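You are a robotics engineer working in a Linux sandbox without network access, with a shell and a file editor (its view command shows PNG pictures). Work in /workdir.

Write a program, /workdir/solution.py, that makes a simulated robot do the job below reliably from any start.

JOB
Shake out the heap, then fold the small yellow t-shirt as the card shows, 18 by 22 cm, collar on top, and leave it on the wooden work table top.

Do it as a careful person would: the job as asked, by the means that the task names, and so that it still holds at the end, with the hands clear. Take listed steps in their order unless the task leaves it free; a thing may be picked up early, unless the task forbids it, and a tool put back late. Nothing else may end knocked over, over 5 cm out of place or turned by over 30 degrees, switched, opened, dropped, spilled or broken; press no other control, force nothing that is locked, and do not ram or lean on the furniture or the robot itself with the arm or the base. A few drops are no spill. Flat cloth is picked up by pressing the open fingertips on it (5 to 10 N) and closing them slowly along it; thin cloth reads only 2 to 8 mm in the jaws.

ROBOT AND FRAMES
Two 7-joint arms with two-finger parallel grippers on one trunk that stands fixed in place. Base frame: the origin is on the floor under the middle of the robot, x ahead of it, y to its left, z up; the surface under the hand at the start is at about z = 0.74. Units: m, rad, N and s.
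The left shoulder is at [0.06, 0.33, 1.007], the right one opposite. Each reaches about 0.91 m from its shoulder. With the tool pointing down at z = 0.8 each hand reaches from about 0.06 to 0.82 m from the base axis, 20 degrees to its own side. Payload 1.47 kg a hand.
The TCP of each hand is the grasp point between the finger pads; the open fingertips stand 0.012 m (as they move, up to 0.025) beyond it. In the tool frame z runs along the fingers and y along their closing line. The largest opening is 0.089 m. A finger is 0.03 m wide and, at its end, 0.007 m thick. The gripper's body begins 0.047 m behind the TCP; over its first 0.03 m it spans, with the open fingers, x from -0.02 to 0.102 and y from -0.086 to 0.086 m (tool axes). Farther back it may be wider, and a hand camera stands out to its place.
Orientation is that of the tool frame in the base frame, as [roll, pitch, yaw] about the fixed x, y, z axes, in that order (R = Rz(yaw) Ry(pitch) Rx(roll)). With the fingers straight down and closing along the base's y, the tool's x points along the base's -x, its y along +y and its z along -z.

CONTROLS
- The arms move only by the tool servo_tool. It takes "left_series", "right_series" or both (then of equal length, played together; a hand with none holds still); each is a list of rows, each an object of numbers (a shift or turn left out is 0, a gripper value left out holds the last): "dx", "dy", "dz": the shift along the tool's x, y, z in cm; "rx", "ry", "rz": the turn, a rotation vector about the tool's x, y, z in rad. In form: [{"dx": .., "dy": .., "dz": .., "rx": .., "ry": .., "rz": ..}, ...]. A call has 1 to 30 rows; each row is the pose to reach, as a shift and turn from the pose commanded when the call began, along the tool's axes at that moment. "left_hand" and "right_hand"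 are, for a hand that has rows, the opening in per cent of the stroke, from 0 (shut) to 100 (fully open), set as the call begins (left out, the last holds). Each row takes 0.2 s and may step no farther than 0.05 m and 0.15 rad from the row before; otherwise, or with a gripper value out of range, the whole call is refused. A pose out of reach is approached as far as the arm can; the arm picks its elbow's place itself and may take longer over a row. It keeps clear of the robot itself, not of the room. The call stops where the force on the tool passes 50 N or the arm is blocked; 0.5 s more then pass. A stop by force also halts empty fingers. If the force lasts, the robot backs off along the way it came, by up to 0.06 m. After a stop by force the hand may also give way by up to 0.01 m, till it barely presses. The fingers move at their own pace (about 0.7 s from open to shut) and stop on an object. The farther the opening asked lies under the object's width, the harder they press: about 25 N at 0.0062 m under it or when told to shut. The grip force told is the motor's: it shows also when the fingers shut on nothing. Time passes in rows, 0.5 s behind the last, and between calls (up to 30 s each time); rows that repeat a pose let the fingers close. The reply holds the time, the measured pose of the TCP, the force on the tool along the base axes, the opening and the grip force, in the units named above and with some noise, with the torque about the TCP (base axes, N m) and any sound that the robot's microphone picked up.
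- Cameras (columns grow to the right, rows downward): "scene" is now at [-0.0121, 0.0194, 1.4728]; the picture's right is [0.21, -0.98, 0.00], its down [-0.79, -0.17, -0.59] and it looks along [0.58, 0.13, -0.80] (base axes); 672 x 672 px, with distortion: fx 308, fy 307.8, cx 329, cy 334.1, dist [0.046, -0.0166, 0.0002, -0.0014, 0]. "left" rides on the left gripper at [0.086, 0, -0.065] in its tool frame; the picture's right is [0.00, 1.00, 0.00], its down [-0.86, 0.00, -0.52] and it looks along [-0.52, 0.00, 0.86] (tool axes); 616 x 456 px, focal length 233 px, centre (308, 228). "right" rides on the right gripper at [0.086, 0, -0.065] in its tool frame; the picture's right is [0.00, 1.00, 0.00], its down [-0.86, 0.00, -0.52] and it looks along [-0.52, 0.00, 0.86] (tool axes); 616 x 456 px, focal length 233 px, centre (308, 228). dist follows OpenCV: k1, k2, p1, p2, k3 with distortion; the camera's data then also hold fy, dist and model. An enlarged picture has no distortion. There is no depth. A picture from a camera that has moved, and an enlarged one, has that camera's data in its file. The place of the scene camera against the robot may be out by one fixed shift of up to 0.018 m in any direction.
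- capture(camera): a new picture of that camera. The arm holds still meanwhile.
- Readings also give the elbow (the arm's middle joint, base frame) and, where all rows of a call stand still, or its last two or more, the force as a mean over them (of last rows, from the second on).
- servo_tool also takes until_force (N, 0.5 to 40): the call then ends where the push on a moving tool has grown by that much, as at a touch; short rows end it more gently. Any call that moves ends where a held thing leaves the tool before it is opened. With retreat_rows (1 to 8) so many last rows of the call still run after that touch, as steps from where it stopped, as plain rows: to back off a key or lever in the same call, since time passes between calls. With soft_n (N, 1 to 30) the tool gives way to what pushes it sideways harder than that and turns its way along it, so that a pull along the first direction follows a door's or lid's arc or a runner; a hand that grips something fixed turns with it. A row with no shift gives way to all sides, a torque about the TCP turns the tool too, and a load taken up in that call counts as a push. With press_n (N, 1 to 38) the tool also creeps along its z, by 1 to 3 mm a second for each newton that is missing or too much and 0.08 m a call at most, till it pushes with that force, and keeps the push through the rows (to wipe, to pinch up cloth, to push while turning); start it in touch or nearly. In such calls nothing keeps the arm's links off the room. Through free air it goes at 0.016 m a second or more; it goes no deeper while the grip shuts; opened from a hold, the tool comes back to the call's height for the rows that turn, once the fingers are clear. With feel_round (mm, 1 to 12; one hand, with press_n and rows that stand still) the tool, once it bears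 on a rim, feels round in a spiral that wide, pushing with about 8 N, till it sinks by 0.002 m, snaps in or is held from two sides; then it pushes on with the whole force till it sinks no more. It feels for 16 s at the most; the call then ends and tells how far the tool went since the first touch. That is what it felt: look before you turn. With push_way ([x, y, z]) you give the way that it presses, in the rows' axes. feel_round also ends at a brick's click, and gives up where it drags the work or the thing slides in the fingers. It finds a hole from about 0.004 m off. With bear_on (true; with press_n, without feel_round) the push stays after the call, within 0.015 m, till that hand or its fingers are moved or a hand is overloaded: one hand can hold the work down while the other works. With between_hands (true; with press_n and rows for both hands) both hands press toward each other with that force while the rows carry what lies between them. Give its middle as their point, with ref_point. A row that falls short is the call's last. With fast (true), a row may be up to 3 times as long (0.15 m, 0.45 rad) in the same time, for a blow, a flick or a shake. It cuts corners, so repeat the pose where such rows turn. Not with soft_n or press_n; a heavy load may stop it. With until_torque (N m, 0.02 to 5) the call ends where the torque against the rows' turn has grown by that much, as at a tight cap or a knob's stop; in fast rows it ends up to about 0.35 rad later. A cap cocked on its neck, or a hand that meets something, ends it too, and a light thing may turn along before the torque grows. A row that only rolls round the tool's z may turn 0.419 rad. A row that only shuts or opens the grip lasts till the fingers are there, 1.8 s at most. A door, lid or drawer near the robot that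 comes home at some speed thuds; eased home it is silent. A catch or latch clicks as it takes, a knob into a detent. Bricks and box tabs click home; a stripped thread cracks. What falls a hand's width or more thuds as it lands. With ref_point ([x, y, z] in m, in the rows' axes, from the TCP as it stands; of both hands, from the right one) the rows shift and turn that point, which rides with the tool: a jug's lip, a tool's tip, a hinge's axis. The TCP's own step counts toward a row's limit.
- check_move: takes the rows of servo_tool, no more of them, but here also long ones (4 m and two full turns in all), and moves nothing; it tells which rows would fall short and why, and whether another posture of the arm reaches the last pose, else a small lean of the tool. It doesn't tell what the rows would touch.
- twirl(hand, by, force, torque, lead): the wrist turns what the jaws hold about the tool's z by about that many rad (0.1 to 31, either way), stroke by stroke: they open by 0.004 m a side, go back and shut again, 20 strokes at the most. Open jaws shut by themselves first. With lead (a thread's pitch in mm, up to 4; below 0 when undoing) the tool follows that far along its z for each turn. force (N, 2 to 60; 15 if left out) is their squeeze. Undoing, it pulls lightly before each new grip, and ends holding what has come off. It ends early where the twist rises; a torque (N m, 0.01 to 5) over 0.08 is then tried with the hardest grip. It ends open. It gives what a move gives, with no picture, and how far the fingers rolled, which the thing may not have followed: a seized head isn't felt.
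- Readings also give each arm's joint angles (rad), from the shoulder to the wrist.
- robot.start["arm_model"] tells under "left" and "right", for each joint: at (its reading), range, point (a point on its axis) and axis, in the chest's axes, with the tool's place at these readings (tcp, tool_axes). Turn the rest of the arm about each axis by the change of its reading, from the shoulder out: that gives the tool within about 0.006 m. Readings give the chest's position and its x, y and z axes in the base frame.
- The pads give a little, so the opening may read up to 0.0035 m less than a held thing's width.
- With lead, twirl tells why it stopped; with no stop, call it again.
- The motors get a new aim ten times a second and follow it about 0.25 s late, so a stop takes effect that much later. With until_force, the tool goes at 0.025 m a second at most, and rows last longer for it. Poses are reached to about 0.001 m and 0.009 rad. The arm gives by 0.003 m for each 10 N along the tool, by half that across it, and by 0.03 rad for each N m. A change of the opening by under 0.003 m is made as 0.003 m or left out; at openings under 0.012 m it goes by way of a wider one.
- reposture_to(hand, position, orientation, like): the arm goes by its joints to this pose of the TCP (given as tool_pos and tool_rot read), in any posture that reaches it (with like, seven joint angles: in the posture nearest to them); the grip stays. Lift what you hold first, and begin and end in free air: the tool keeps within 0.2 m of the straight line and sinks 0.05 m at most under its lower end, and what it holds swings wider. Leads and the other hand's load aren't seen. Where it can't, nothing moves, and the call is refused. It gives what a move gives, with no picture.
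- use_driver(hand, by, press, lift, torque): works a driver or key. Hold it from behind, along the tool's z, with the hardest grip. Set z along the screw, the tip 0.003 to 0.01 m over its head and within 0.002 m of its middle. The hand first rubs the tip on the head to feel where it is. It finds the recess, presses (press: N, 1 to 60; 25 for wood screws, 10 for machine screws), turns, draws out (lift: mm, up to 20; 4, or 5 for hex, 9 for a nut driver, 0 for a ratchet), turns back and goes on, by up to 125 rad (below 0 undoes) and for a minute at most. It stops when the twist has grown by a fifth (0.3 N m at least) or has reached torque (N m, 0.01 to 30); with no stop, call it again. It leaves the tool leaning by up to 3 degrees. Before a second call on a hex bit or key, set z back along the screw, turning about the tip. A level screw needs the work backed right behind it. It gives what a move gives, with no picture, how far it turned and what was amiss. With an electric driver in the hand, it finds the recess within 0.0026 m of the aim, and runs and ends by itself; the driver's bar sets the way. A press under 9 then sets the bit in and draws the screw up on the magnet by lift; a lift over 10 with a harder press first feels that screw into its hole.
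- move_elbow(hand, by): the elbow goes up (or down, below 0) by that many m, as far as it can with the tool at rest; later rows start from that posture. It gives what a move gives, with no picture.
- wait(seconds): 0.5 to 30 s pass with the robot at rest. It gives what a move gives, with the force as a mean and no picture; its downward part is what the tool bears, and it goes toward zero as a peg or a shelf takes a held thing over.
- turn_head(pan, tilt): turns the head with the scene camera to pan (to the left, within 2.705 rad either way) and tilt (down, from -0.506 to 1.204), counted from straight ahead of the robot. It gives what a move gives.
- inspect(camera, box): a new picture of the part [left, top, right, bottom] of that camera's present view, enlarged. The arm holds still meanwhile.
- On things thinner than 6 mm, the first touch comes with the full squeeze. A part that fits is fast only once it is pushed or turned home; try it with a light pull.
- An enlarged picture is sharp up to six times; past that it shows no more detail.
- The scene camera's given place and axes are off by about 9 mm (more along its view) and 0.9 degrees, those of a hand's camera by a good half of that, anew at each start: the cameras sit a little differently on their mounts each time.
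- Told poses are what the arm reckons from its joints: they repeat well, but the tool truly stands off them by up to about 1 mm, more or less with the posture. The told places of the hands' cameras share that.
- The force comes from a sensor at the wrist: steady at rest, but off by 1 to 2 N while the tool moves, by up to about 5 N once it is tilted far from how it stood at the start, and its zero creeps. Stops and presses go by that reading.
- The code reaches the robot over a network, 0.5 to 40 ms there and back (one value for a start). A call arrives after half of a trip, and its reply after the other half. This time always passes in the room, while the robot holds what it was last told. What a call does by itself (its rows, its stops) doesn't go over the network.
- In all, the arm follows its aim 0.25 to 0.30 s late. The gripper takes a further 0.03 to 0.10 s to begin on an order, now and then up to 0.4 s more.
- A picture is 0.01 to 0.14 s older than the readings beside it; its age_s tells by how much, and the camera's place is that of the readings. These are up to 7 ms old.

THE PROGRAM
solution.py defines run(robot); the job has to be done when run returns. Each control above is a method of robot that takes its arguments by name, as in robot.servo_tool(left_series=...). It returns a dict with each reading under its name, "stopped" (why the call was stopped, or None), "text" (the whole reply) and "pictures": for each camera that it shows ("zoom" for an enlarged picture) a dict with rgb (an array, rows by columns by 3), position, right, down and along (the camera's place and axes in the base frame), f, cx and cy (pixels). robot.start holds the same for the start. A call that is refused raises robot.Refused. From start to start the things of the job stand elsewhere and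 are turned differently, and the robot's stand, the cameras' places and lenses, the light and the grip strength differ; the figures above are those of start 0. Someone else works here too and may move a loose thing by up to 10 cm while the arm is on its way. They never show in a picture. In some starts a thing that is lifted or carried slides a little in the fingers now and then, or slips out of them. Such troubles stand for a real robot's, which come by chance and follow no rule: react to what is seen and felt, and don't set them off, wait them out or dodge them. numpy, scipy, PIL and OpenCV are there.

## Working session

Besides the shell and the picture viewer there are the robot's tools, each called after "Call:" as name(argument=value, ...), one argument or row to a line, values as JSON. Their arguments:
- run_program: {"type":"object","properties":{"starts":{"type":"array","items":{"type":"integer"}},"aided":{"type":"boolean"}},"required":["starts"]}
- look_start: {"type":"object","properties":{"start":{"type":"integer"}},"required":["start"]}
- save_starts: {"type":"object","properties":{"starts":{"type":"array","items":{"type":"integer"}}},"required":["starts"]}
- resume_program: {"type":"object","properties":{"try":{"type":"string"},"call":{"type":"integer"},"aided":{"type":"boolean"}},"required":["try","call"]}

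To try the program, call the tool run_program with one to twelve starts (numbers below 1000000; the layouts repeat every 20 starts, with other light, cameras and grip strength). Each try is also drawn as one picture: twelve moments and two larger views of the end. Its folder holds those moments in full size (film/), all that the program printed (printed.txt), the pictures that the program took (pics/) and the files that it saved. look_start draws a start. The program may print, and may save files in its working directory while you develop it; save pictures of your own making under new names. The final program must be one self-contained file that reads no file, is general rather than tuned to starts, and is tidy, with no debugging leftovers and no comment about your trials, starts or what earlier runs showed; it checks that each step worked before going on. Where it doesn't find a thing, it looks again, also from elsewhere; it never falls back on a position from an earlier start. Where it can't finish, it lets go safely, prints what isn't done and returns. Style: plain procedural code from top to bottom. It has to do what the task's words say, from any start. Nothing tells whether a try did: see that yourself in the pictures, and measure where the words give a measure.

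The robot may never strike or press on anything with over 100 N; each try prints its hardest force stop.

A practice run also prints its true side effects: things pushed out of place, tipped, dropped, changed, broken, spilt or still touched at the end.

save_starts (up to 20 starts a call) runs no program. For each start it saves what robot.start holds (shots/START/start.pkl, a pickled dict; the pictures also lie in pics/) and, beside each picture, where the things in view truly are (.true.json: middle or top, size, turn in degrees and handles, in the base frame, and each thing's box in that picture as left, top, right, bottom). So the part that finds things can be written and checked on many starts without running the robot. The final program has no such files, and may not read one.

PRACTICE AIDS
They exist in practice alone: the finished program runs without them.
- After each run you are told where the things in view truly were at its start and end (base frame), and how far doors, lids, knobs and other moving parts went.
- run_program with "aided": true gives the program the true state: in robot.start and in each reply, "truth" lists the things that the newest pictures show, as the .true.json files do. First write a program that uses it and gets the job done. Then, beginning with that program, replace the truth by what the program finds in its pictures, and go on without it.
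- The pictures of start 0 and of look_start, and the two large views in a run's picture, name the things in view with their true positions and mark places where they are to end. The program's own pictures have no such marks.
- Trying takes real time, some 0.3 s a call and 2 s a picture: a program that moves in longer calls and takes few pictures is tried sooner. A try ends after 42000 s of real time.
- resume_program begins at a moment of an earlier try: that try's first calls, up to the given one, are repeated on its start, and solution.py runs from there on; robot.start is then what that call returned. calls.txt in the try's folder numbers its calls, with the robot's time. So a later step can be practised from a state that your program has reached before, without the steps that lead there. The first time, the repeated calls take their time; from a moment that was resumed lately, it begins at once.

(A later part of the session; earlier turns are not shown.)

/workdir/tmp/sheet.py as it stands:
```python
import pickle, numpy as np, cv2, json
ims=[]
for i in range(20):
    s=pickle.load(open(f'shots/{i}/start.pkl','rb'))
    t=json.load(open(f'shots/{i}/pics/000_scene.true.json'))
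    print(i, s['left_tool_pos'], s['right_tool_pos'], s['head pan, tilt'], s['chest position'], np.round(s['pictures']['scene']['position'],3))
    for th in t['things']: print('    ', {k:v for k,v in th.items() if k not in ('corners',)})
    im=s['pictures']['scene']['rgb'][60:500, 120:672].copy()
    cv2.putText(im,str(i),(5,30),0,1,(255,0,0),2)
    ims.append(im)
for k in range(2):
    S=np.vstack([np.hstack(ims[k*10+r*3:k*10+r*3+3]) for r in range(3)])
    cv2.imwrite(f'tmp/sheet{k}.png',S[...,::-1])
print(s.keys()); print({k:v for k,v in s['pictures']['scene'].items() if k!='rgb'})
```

Call:
run_program(
  starts=[68,69,70,71,72,73,74,75,76,77,78,79],
)

```text
start 68: the program ran to its end; ended at 613 s after 339 calls; force stops 0; side effects: none; picture: runs/024_start68/film.png
truly, at the start (base frame, m): wooden work table top top [0.805, -0.105, 0.74], turned -90.0 degrees; small yellow t-shirt middle [0.591, 0.158, 0.774], its own corners (two of the hem, then the upper outer ends) [[0.522, 0.158, 0.742], [0.579, 0.158, 0.741], [0.62, 0.064, 0.741], [0.532, 0.24, 0.745]], the middle of its top edge [0.682, 0.153, 0.741], 20% lying open
truly, at the end (base frame, m): wooden work table top top [0.805, -0.105, 0.74], turned -90.0 degrees; small yellow t-shirt middle [0.634, 0.024, 0.751], its own corners (two of the hem, then the upper outer ends) [[0.535, -0.01, 0.752], [0.544, 0.015, 0.752], [0.606, -0.046, 0.749], [0.618, 0.074, 0.753]], the middle of its top edge [0.533, 0.007, 0.752], 26% lying open; lid middle [0.6, 0.61, 1.01], turned 90.0 degrees; water bottle middle [0.6, 0.61, 0.906], turned 90.0 degrees; fish oil capsule middle [0.32, 0.613, 0.81], turned 2.0 degrees; fish oil capsule middle [0.32, 0.633, 0.81], turned 2.0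 degrees; pill dish middle [0.32, 0.63, 0.81], turned 0.0 degrees; fish oil capsule middle [0.32, 0.653, 0.81], turned 2.0 degrees; evening pill organizer tuesday lid middle [0.396, 0.775, 0.826], turned to -0.0 degrees (shut 0.0, open 110.0); evening pill organizer monday lid middle [0.431, 0.775, 0.826], turned to -0.0 degrees (shut 0.0, open 110.0); evening pill organizer wednesday lid middle [0.36, 0.775, 0.826], turned to -0.0 degrees (shut 0.0, open 110.0)
truly, parts that move: evening pill organizer tuesday lid turns from 0 (shut) to 110 (open) degrees: -0 at the start, -0 to -0 on the way, -0 at the end; evening pill organizer monday lid turns from 0 (shut) to 110 (open) degrees: -0 at the start, -0 to -0 on the way, -0 at the end; evening pill organizer wednesday lid turns from 0 (shut) to 110 (open) degrees: -0 at the start, -0 to -0 on the way, -0 at the end
Unpatted, the folded shirt measures 17.4 by 21.2 cm.
Patted, the folded shirt measures 18.0 by 21.8 cm.
Beginning again: its edges stray
Unpatted, the folded shirt measures 18.0 by 21.8 cm.
Patted, the folded shirt measures 18.5 by 22.1 cm.
The shirt is folded.

start 69: the program ran to its end; ended at 319 s after 183 calls; force stops 0; side effects: none; picture: runs/024_start69/film.png
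truly, at the start (base frame, m): wooden work table top top [0.805, -0.105, 0.74], turned -90.0 degrees; small yellow t-shirt middle [0.591, 0.158, 0.774], its own corners (two of the hem, then the upper outer ends) [[0.522, 0.158, 0.742], [0.579, 0.158, 0.741], [0.62, 0.064, 0.741], [0.532, 0.24, 0.745]], the middle of its top edge [0.682, 0.153, 0.741], 20% lying open
truly, at the end (base frame, m): wooden work table top top [0.805, -0.105, 0.74], turned -90.0 degrees; small yellow t-shirt middle [0.628, -0.013, 0.751], its own corners (two of the hem, then the upper outer ends) [[0.525, -0.057, 0.752], [0.528, -0.011, 0.75], [0.615, -0.076, 0.749], [0.599, 0.007, 0.752]], the middle of its top edge [0.533, -0.016, 0.751], 26% lying open; water bottle middle [0.6, 0.61, 0.906], turned 90.0 degrees; fish oil capsule middle [0.32, 0.613, 0.81], turned 2.0 degrees; fish oil capsule middle [0.32, 0.633, 0.81], turned 2.0 degrees; pill dish middle [0.32, 0.63, 0.81], turned 0.0 degrees; fish oil capsule middle [0.32, 0.653, 0.81], turned 2.0 degrees; evening pill organizer tuesday lid middle [0.396, 0.775, 0.826], turned to -0.0 degrees (shut 0.0, open 110.0); evening pill organizer monday lid middle [0.431, 0.775, 0.826], turned to -0.0 degrees (shut 0.0, open 110.0)
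truly, parts that move: evening pill organizer tuesday lid turns from 0 (shut) to 110 (open) degrees: -0 at the start, -0 to -0 on the way, -0 at the end; evening pill organizer monday lid turns from 0 (shut) to 110 (open) degrees: -0 at the start, -0 to -0 on the way, -0 at the end
Unpatted, the folded shirt measures 18.2 by 21.2 cm.
Patted, the folded shirt measures 18.7 by 21.7 cm.
The shirt is folded.

start 70: the program ran to its end; ended at 273 s after 149 calls; force stops 0; side effects: none; picture: runs/024_start70/film.png
truly, at the start (base frame, m): wooden work table top top [0.805, -0.105, 0.74], turned -90.0 degrees; small yellow t-shirt middle [0.591, 0.158, 0.774], its own corners (two of the hem, then the upper outer ends) [[0.522, 0.158, 0.742], [0.579, 0.158, 0.741], [0.62, 0.064, 0.741], [0.532, 0.24, 0.745]], the middle of its top edge [0.682, 0.153, 0.741], 20% lying open
truly, at the end (base frame, m): wooden work table top top [0.805, -0.105, 0.74], turned -90.0 degrees; small yellow t-shirt middle [0.564, -0.023, 0.751], its own corners (two of the hem, then the upper outer ends) [[0.466, -0.029, 0.749], [0.474, -0.002, 0.75], [0.52, -0.09, 0.751], [0.545, 0.023, 0.752]], the middle of its top edge [0.466, 0.006, 0.748], 24% lying open; lid middle [0.6, 0.61, 1.01], turned 90.0 degrees; water bottle middle [0.6, 0.61, 0.906], turned 90.0 degrees; fish oil capsule middle [0.32, 0.613, 0.81], turned 2.0 degrees; fish oil capsule middle [0.32, 0.633, 0.81], turned 2.0 degrees; pill dish middle [0.32, 0.63, 0.81], turned 0.0 degrees; fish oil capsule middle [0.32, 0.653, 0.81], turned 2.0 degrees; evening pill organizer tuesday lid middle [0.396, 0.775, 0.826], turned to -0.0 degrees (shut 0.0, open 110.0); evening pill organizer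 monday lid middle [0.431, 0.775, 0.826], turned to -0.0 degrees (shut 0.0, open 110.0); evening pill organizer wednesday lid middle [0.36, 0.775, 0.826], turned to -0.0 degrees (shut 0.0, open 110.0)
truly, parts that move: evening pill organizer tuesday lid turns from 0 (shut) to 110 (open) degrees: -0 at the start, -0 to -0 on the way, -0 at the end; evening pill organizer monday lid turns from 0 (shut) to 110 (open) degrees: -0 at the start, -0 to -0 on the way, -0 at the end; evening pill organizer wednesday lid turns from 0 (shut) to 110 (open) degrees: -0 at the start, -0 to -0 on the way, -0 at the end
Unpatted, the folded shirt measures 17.9 by 21.5 cm.
Patted, the folded shirt measures 17.9 by 21.9 cm.
The shirt is folded.

start 71: the program ran to its end; ended at 287 s after 170 calls; force stops 0; side effects: none; picture: runs/024_start71/film.png
truly, at the start (base frame, m): wooden work table top top [0.805, -0.105, 0.74], turned -90.0 degrees; small yellow t-shirt middle [0.579, 0.152, 0.774], its own corners (two of the hem, then the upper outer ends) [[0.648, 0.152, 0.742], [0.591, 0.152, 0.741], [0.55, 0.246, 0.741], [0.638, 0.07, 0.745]], the middle of its top edge [0.488, 0.157, 0.741], 21% lying open
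truly, at the end (base frame, m): wooden work table top top [0.805, -0.105, 0.74], turned -90.0 degrees; small yellow t-shirt middle [0.628, 0.0, 0.751], its own corners (two of the hem, then the upper outer ends) [[0.529, -0.02, 0.749], [0.522, 0.005, 0.753], [0.595, -0.08, 0.751], [0.601, 0.048, 0.753]], the middle of its top edge [0.535, 0.019, 0.756], 25% lying open; lid middle [0.6, 0.61, 1.01], turned 90.0 degrees; water bottle middle [0.6, 0.61, 0.906], turned 90.0 degrees; fish oil capsule middle [0.32, 0.613, 0.81], turned 2.0 degrees; fish oil capsule middle [0.32, 0.633, 0.81], turned 2.0 degrees; pill dish middle [0.32, 0.63, 0.81], turned 0.0 degrees; fish oil capsule middle [0.32, 0.653, 0.81], turned 2.0 degrees; evening pill organizer tuesday lid middle [0.396, 0.775, 0.826], turned to -0.0 degrees (shut 0.0, open 110.0); evening pill organizer monday lid middle [0.431, 0.775, 0.826], turned to -0.0 degrees (shut 0.0, open 110.0); evening pill organizer wednesday lid middle [0.36, 0.775, 0.826], turned to -0.0 degrees (shut 0.0, open 110.0)
truly, parts that move: evening pill organizer tuesday lid turns from 0 (shut) to 110 (open) degrees: -0 at the start, -0 to -0 on the way, -0 at the end; evening pill organizer monday lid turns from 0 (shut) to 110 (open) degrees: -0 at the start, -0 to -0 on the way, -0 at the end; evening pill organizer wednesday lid turns from 0 (shut) to 110 (open) degrees: -0 at the start, -0 to -0 on the way, -0 at the end
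Unpatted, the folded shirt measures 17.8 by 21.0 cm.
Patted, the folded shirt measures 18.0 by 21.4 cm.
The shirt is folded.

start 72: the program ran to its end; ended at 297 s after 169 calls; force stops 0; side effects: none; picture: runs/024_start72/film.png
truly, at the start (base frame, m): wooden work table top top [0.805, -0.105, 0.74], turned -90.0 degrees; small yellow t-shirt middle [0.579, 0.152, 0.774], its own corners (two of the hem, then the upper outer ends) [[0.648, 0.152, 0.742], [0.591, 0.152, 0.741], [0.55, 0.246, 0.741], [0.638, 0.07, 0.745]], the middle of its top edge [0.488, 0.157, 0.741], 21% lying open
truly, at the end (base frame, m): wooden work table top top [0.805, -0.105, 0.74], turned -90.0 degrees; small yellow t-shirt middle [0.631, -0.018, 0.751], its own corners (two of the hem, then the upper outer ends) [[0.524, -0.038, 0.751], [0.524, -0.014, 0.753], [0.599, -0.096, 0.748], [0.61, 0.019, 0.752]], the middle of its top edge [0.534, -0.021, 0.75], 25% lying open; lid middle [0.6, 0.61, 1.01], turned 90.0 degrees; water bottle middle [0.6, 0.61, 0.906], turned 90.0 degrees; fish oil capsule middle [0.32, 0.613, 0.81], turned 2.0 degrees; fish oil capsule middle [0.32, 0.633, 0.81], turned 2.0 degrees; pill dish middle [0.32, 0.63, 0.81], turned 0.0 degrees; fish oil capsule middle [0.32, 0.653, 0.81], turned 2.0 degrees; evening pill organizer tuesday lid middle [0.396, 0.775, 0.826], turned to -0.0 degrees (shut 0.0, open 110.0)
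truly, parts that move: evening pill organizer tuesday lid turns from 0 (shut) to 110 (open) degrees: -0 at the start, -0 to -0 on the way, -0 at the end; evening pill organizer monday lid turns from 0 (shut) to 110 (open) degrees: -0 at the start, -0 to -0 on the way, -0 at the end; evening pill organizer wednesday lid turns from 0 (shut) to 110 (open) degrees: -0 at the start, -0 to -0 on the way, -0 at the end
Unpatted, the folded shirt measures 17.6 by 21.0 cm.
Patted, the folded shirt measures 17.8 by 21.9 cm.
The shirt is folded.

start 73: the program ran to its end; ended at 298 s after 168 calls; force stops 0; side effects: none; picture: runs/024_start73/film.png
truly, at the start (base frame, m): wooden work table top top [0.805, -0.105, 0.74], turned -90.0 degrees; small yellow t-shirt middle [0.579, 0.152, 0.774], its own corners (two of the hem, then the upper outer ends) [[0.648, 0.152, 0.742], [0.591, 0.152, 0.741], [0.55, 0.246, 0.741], [0.638, 0.07, 0.745]], the middle of its top edge [0.488, 0.157, 0.741], 21% lying open
truly, at the end (base frame, m): wooden work table top top [0.805, -0.105, 0.74], turned -90.0 degrees; small yellow t-shirt middle [0.591, -0.016, 0.751], its own corners (two of the hem, then the upper outer ends) [[0.491, -0.014, 0.75], [0.492, 0.022, 0.754], [0.565, -0.091, 0.75], [0.575, 0.026, 0.759]], the middle of its top edge [0.494, 0.008, 0.75], 25% lying open; lid middle [0.6, 0.61, 1.01], turned 90.0 degrees; water bottle middle [0.6, 0.61, 0.906], turned 90.0 degrees; fish oil capsule middle [0.32, 0.613, 0.81], turned 2.0 degrees; fish oil capsule middle [0.32, 0.633, 0.81], turned 2.0 degrees; pill dish middle [0.32, 0.63, 0.81], turned 0.0 degrees; fish oil capsule middle [0.32, 0.653, 0.81], turned 2.0 degrees; evening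 pill organizer tuesday lid middle [0.396, 0.775, 0.826], turned to -0.0 degrees (shut 0.0, open 110.0)
truly, parts that move: evening pill organizer tuesday lid turns from 0 (shut) to 110 (open) degrees: -0 at the start, -0 to -0 on the way, -0 at the end; evening pill organizer monday lid turns from 0 (shut) to 110 (open) degrees: -0 at the start, -0 to -0 on the way, -0 at the end
Unpatted, the folded shirt measures 18.1 by 21.9 cm.
Patted, the folded shirt measures 18.5 by 22.4 cm.
The shirt is folded.

start 74: the program ran to its end; ended at 266 s after 152 calls; force stops 0; side effects: none; picture: runs/024_start74/film.png
truly, at the start (base frame, m): wooden work table top top [0.805, -0.105, 0.74], turned -90.0 degrees; small yellow t-shirt middle [0.591, 0.158, 0.774], its own corners (two of the hem, then the upper outer ends) [[0.522, 0.158, 0.742], [0.579, 0.158, 0.741], [0.62, 0.064, 0.741], [0.532, 0.24, 0.745]], the middle of its top edge [0.682, 0.153, 0.741], 20% lying open
truly, at the end (base frame, m): wooden work table top top [0.805, -0.105, 0.74], turned -90.0 degrees; small yellow t-shirt middle [0.635, 0.002, 0.751], its own corners (two of the hem, then the upper outer ends) [[0.522, -0.027, 0.756], [0.522, 0.008, 0.751], [0.615, -0.073, 0.748], [0.628, 0.039, 0.757]], the middle of its top edge [0.542, 0.005, 0.75], 24% lying open; lid middle [0.6, 0.61, 1.01], turned 90.0 degrees; water bottle middle [0.6, 0.61, 0.906], turned 90.0 degrees; fish oil capsule middle [0.32, 0.613, 0.81], turned 2.0 degrees; fish oil capsule middle [0.32, 0.633, 0.81], turned 2.0 degrees; pill dish middle [0.32, 0.63, 0.81], turned 0.0 degrees; fish oil capsule middle [0.32, 0.653, 0.81], turned 2.0 degrees; evening pill organizer tuesday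 lid middle [0.396, 0.775, 0.826], turned to -0.0 degrees (shut 0.0, open 110.0); evening pill organizer monday lid middle [0.431, 0.775, 0.826], turned to -0.0 degrees (shut 0.0, open 110.0); evening pill organizer wednesday lid middle [0.36, 0.775, 0.826], turned to -0.0 degrees (shut 0.0, open 110.0)
truly, parts that move: evening pill organizer tuesday lid turns from 0 (shut) to 110 (open) degrees: -0 at the start, -0 to -0 on the way, -0 at the end; evening pill organizer monday lid turns from 0 (shut) to 110 (open) degrees: -0 at the start, -0 to -0 on the way, -0 at the end; evening pill organizer wednesday lid turns from 0 (shut) to 110 (open) degrees: -0 at the start, -0 to -0 on the way, -0 at the end
Unpatted, the folded shirt measures 17.0 by 21.7 cm.
Patted, the folded shirt measures 17.6 by 22.2 cm.
The shirt is folded.

start 75: the program ran to its end; ended at 614 s after 353 calls; force stops 0; side effects: none; picture: runs/024_start75/film.png
truly, at the start (base frame, m): wooden work table top top [0.805, -0.105, 0.74], turned -90.0 degrees; small yellow t-shirt middle [0.579, 0.152, 0.774], its own corners (two of the hem, then the upper outer ends) [[0.648, 0.152, 0.742], [0.591, 0.152, 0.741], [0.55, 0.246, 0.741], [0.638, 0.07, 0.745]], the middle of its top edge [0.488, 0.157, 0.741], 21% lying open
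truly, at the end (base frame, m): wooden work table top top [0.805, -0.105, 0.74], turned -90.0 degrees; small yellow t-shirt middle [0.637, -0.018, 0.751], its own corners (two of the hem, then the upper outer ends) [[0.531, -0.043, 0.749], [0.53, -0.017, 0.75], [0.61, -0.082, 0.749], [0.624, 0.035, 0.76]], the middle of its top edge [0.532, -0.019, 0.752], 26% lying open; lid middle [0.6, 0.61, 1.01], turned 90.0 degrees; water bottle middle [0.6, 0.61, 0.906], turned 90.0 degrees; fish oil capsule middle [0.32, 0.613, 0.81], turned 2.0 degrees; fish oil capsule middle [0.32, 0.633, 0.81], turned 2.0 degrees; pill dish middle [0.32, 0.63, 0.81], turned 0.0 degrees; fish oil capsule middle [0.32, 0.653, 0.81], turned 2.0 degrees; evening pill organizer tuesday lid middle [0.396, 0.775, 0.826], turned to -0.0 degrees (shut 0.0, open 110.0); evening pill organizer monday lid middle [0.431, 0.775, 0.826], turned to -0.0 degrees (shut 0.0, open 110.0)
truly, parts that move: evening pill organizer tuesday lid turns from 0 (shut) to 110 (open) degrees: -0 at the start, -0 to -0 on the way, -0 at the end; evening pill organizer monday lid turns from 0 (shut) to 110 (open) degrees: -0 at the start, -0 to -0 on the way, -0 at the end; evening pill organizer wednesday lid turns from 0 (shut) to 110 (open) degrees: -0 at the start, -0 to -0 on the way, -0 at the end
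Unpatted, the folded shirt measures 18.4 by 21.0 cm.
Beginning again: its edges stray
Unpatted, the folded shirt measures 17.4 by 21.6 cm.
Patted, the folded shirt measures 17.9 by 22.3 cm.
The shirt is folded.

start 76: the program ran to its end; ended at 367 s after 216 calls; force stops 0; side effects: none; picture: runs/024_start76/film.png
truly, at the start (base frame, m): wooden work table top top [0.805, -0.105, 0.74], turned -90.0 degrees; small yellow t-shirt middle [0.591, 0.158, 0.774], its own corners (two of the hem, then the upper outer ends) [[0.522, 0.158, 0.742], [0.579, 0.158, 0.741], [0.62, 0.064, 0.741], [0.532, 0.24, 0.745]], the middle of its top edge [0.682, 0.153, 0.741], 20% lying open
truly, at the end (base frame, m): wooden work table top top [0.805, -0.105, 0.74], turned -90.0 degrees; small yellow t-shirt middle [0.638, -0.019, 0.751], its own corners (two of the hem, then the upper outer ends) [[0.534, -0.051, 0.753], [0.534, -0.01, 0.75], [0.619, -0.076, 0.749], [0.612, 0.035, 0.754]], the middle of its top edge [0.538, -0.012, 0.752], 26% lying open; lid middle [0.6, 0.61, 1.01], turned 90.0 degrees; water bottle middle [0.6, 0.61, 0.906], turned 90.0 degrees; fish oil capsule middle [0.32, 0.613, 0.81], turned 2.0 degrees; fish oil capsule middle [0.32, 0.633, 0.81], turned 2.0 degrees; pill dish middle [0.32, 0.63, 0.81], turned 0.0 degrees; fish oil capsule middle [0.32, 0.653, 0.81], turned 2.0 degrees; evening pill organizer tuesday lid middle [0.396, 0.775, 0.826], turned to -0.0 degrees (shut 0.0, open 110.0); evening pill organizer monday lid middle [0.431, 0.775, 0.826], turned to -0.0 degrees (shut 0.0, open 110.0)
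truly, parts that move: evening pill organizer tuesday lid turns from 0 (shut) to 110 (open) degrees: -0 at the start, -0 to -0 on the way, -0 at the end; evening pill organizer monday lid turns from 0 (shut) to 110 (open) degrees: -0 at the start, -0 to -0 on the way, -0 at the end; evening pill organizer wednesday lid turns from 0 (shut) to 110 (open) degrees: -0 at the start, -0 to -0 on the way, -0 at the end
Unpatted, the folded shirt measures 17.8 by 21.2 cm.
Patted, the folded shirt measures 18.5 by 22.1 cm.
The shirt is folded.

start 77: the program ran to its end; ended at 320 s after 184 calls; force stops 0; side effects: none; picture: runs/024_start77/film.png
truly, at the start (base frame, m): wooden work table top top [0.805, -0.105, 0.74], turned -90.0 degrees; small yellow t-shirt middle [0.579, 0.152, 0.774], its own corners (two of the hem, then the upper outer ends) [[0.648, 0.152, 0.742], [0.591, 0.152, 0.741], [0.55, 0.246, 0.741], [0.638, 0.07, 0.745]], the middle of its top edge [0.488, 0.157, 0.741], 21% lying open
truly, at the end (base frame, m): wooden work table top top [0.805, -0.105, 0.74], turned -90.0 degrees; small yellow t-shirt middle [0.636, 0.017, 0.751], its own corners (two of the hem, then the upper outer ends) [[0.532, -0.013, 0.753], [0.535, 0.004, 0.746], [0.599, -0.047, 0.749], [0.634, 0.076, 0.757]], the middle of its top edge [0.538, 0.001, 0.752], 26% lying open; lid middle [0.6, 0.61, 1.01], turned 90.0 degrees; water bottle middle [0.6, 0.61, 0.906], turned 90.0 degrees; fish oil capsule middle [0.32, 0.613, 0.81], turned 2.0 degrees; fish oil capsule middle [0.32, 0.633, 0.81], turned 2.0 degrees; pill dish middle [0.32, 0.63, 0.81], turned 0.0 degrees; fish oil capsule middle [0.32, 0.653, 0.81], turned 2.0 degrees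; evening pill organizer tuesday lid middle [0.396, 0.775, 0.826], turned to -0.0 degrees (shut 0.0, open 110.0); evening pill organizer monday lid middle [0.431, 0.775, 0.826], turned to -0.0 degrees (shut 0.0, open 110.0)
truly, parts that move: evening pill organizer tuesday lid turns from 0 (shut) to 110 (open) degrees: -0 at the start, -0 to -0 on the way, -0 at the end; evening pill organizer monday lid turns from 0 (shut) to 110 (open) degrees: -0 at the start, -0 to -0 on the way, -0 at the end
Unpatted, the folded shirt measures 17.8 by 21.4 cm.
Patted, the folded shirt measures 18.1 by 22.1 cm.
The shirt is folded.

start 78: the program ran to its end; ended at 327 s after 187 calls; force stops 0; side effects: none; picture: runs/024_start78/film.png
truly, at the start (base frame, m): wooden work table top top [0.805, -0.105, 0.74], turned -90.0 degrees; small yellow t-shirt middle [0.591, 0.158, 0.774], its own corners (two of the hem, then the upper outer ends) [[0.522, 0.158, 0.742], [0.579, 0.158, 0.741], [0.62, 0.064, 0.741], [0.532, 0.24, 0.745]], the middle of its top edge [0.682, 0.153, 0.741], 20% lying open
truly, at the end (base frame, m): wooden work table top top [0.805, -0.105, 0.74], turned -90.0 degrees; small yellow t-shirt middle [0.633, -0.013, 0.751], its own corners (two of the hem, then the upper outer ends) [[0.52, -0.036, 0.751], [0.529, -0.011, 0.751], [0.576, 0.02, 0.751], [0.636, 0.026, 0.762]], the middle of its top edge [0.539, -0.018, 0.749], 26% lying open; lid middle [0.6, 0.61, 1.01], turned 90.0 degrees; water bottle middle [0.6, 0.61, 0.906], turned 90.0 degrees; fish oil capsule middle [0.32, 0.613, 0.81], turned 2.0 degrees; fish oil capsule middle [0.32, 0.633, 0.81], turned 2.0 degrees; pill dish middle [0.32, 0.63,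 0.81], turned 0.0 degrees; fish oil capsule middle [0.32, 0.653, 0.81], turned 2.0 degrees
truly, parts that move: evening pill organizer tuesday lid turns from 0 (shut) to 110 (open) degrees: -0 at the start, -0 to -0 on the way, -0 at the end; evening pill organizer monday lid turns from 0 (shut) to 110 (open) degrees: -0 at the start, -0 to -0 on the way, -0 at the end; evening pill organizer wednesday lid turns from 0 (shut) to 110 (open) degrees: -0 at the start, -0 to -0 on the way, -0 at the end
Unpatted, the folded shirt measures 17.8 by 21.6 cm.
Patted, the folded shirt measures 18.2 by 21.8 cm.
The shirt is folded.

start 79: the program ran to its end; ended at 302 s after 175 calls; force stops 0; side effects: none; picture: runs/024_start79/film.png
truly, at the start (base frame, m): wooden work table top top [0.805, -0.105, 0.74], turned -90.0 degrees; small yellow t-shirt middle [0.591, 0.158, 0.774], its own corners (two of the hem, then the upper outer ends) [[0.522, 0.158, 0.742], [0.579, 0.158, 0.741], [0.62, 0.064, 0.741], [0.532, 0.24, 0.745]], the middle of its top edge [0.682, 0.153, 0.741], 20% lying open
truly, at the end (base frame, m): wooden work table top top [0.805, -0.105, 0.74], turned -90.0 degrees; small yellow t-shirt middle [0.643, -0.008, 0.751], its own corners (two of the hem, then the upper outer ends) [[0.532, -0.041, 0.752], [0.537, -0.004, 0.75], [0.607, -0.076, 0.749], [0.662, -0.01, 0.751]], the middle of its top edge [0.536, -0.019, 0.751], 26% lying open; water bottle middle [0.6, 0.61, 0.906], turned 90.0 degrees; fish oil capsule middle [0.32, 0.613, 0.81], turned 2.0 degrees; fish oil capsule middle [0.32, 0.633, 0.81], turned 2.0 degrees; pill dish middle [0.32, 0.63, 0.81], turned 0.0 degrees; fish oil capsule middle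 [0.32, 0.653, 0.81], turned 2.0 degrees; evening pill organizer tuesday lid middle [0.396, 0.775, 0.826], turned to -0.0 degrees (shut 0.0, open 110.0); evening pill organizer monday lid middle [0.431, 0.775, 0.826], turned to -0.0 degrees (shut 0.0, open 110.0); evening pill organizer wednesday lid middle [0.36, 0.775, 0.826], turned to -0.0 degrees (shut 0.0, open 110.0)
truly, parts that move: evening pill organizer tuesday lid turns from 0 (shut) to 110 (open) degrees: -0 at the start, -0 to -0 on the way, -0 at the end; evening pill organizer monday lid turns from 0 (shut) to 110 (open) degrees: -0 at the start, -0 to -0 on the way, -0 at the end; evening pill organizer wednesday lid turns from 0 (shut) to 110 (open) degrees: -0 at the start, -0 to -0 on the way, -0 at the end
Putting the shirt down again: a move was stopped: stopped in row 8 (left hand): the held thing left the tool; the commanded pose is now the measured one
Unpatted, the folded shirt measures 18.4 by 21.7 cm.
Patted, the folded shirt measures 19.0 by 22.2 cm.
The shirt is folded.
```

```bash
cd /workdir; cmp solution.py final_v1.py && echo same; ls runs/024_start68 runs/024_start68/film; python3 -c "
from PIL import Image
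print(Image.open('runs/024_start68/film.png').size)"
```

```text
same
runs/024_start68:
calls.txt
film
film.png
pics
printed.txt
solution.py

runs/024_start68/film:
00_0s.png
01_24s.png
02_52s.png
03_88s.png
04_116s.png
05_145s.png
06_180s.png
07_227s.png
08_288s.png
09_401s.png
10_503s.png
11_613s.png
(1280, 1000)
```

View /workdir/runs/024_start79/film.png

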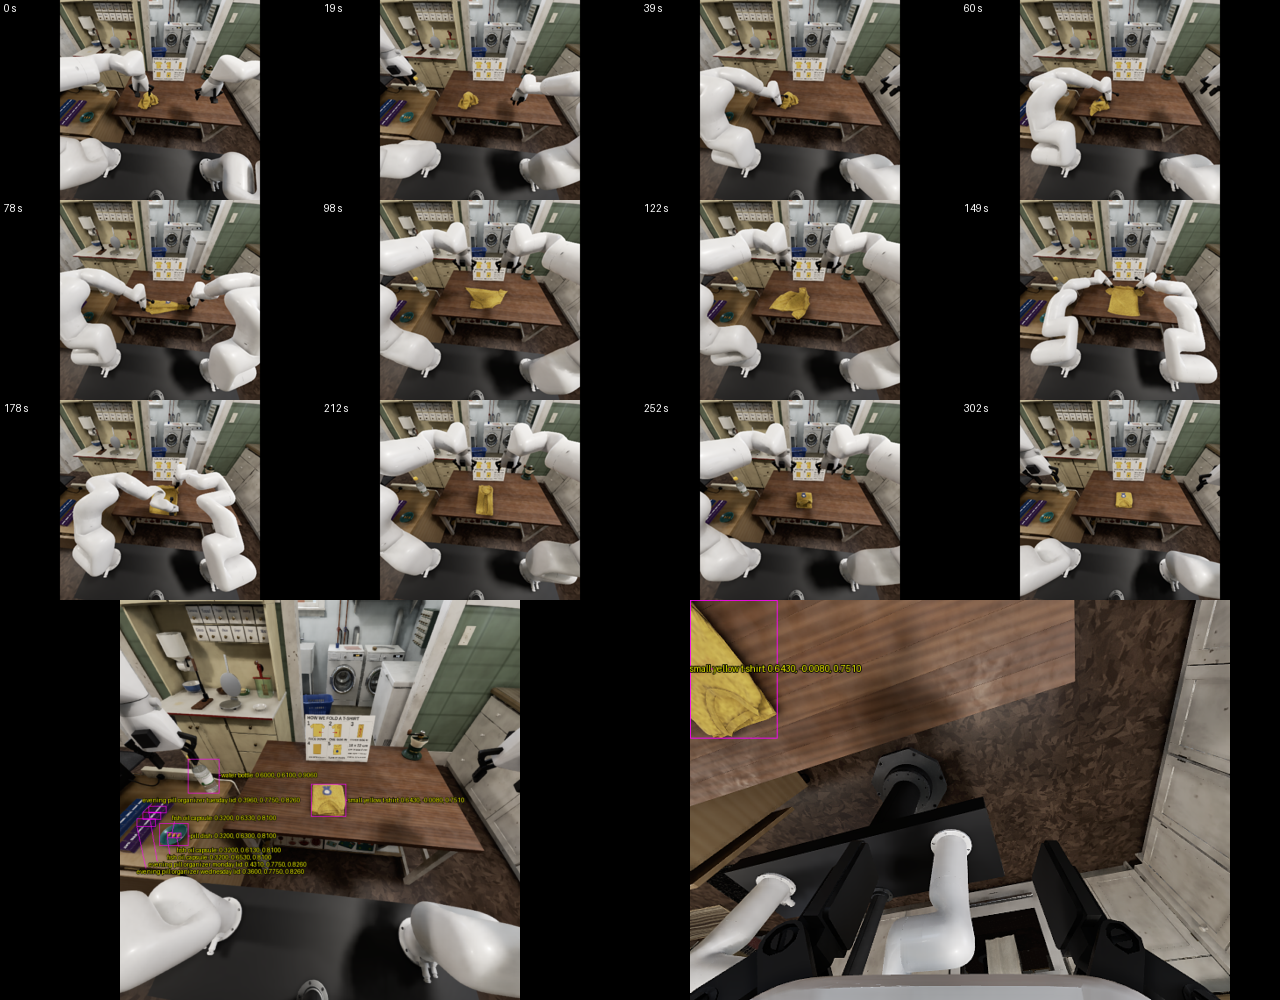

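```bash
cd /workdir; cmp solution.py final_v1.py && echo same; ls runs | tail -15; ls runs/024_start68 runs/024_start68/film; ls runs/024_start68/pics | tail -8; cat dev/sheet.py
```

```text
same
023_start65
023_start66
023_start67
024_start68
024_start69
024_start70
024_start71
024_start72
024_start73
024_start74
024_start75
024_start76
024_start77
024_start78
024_start79
runs/024_start68:
calls.txt
film
film.png
pics
printed.txt
solution.py

runs/024_start68/film:
00_0s.png
01_24s.png
02_52s.png
03_88s.png
04_116s.png
05_145s.png
06_180s.png
07_227s.png
08_288s.png
09_401s.png
10_503s.png
11_613s.png
373_left.json
373_left.png
374_right.json
374_right.png
384_left.json
384_left.png
385_right.json
385_right.png
import sys,glob; sys.path.insert(0,'/workdir/dev')
from vis import *
import argparse
a=argparse.ArgumentParser(); a.add_argument('pats',nargs='+'); a.add_argument('-c',type=int,default=4); a.add_argument('-s',type=int,default=400); a.add_argument('-o',default='/workdir/tmp/a.png'); a=a.parse_args()
fs=[f for p in a.pats for f in sorted(glob.glob(p)) if not f.endswith('_face.jpg')]
save(a.o,tile([cv2.imread(f)[...,::-1] for f in fs],a.c,a.s,[f.replace('runs/','').replace('pics/','').replace('start','s')[:-4] for f in fs]))
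```

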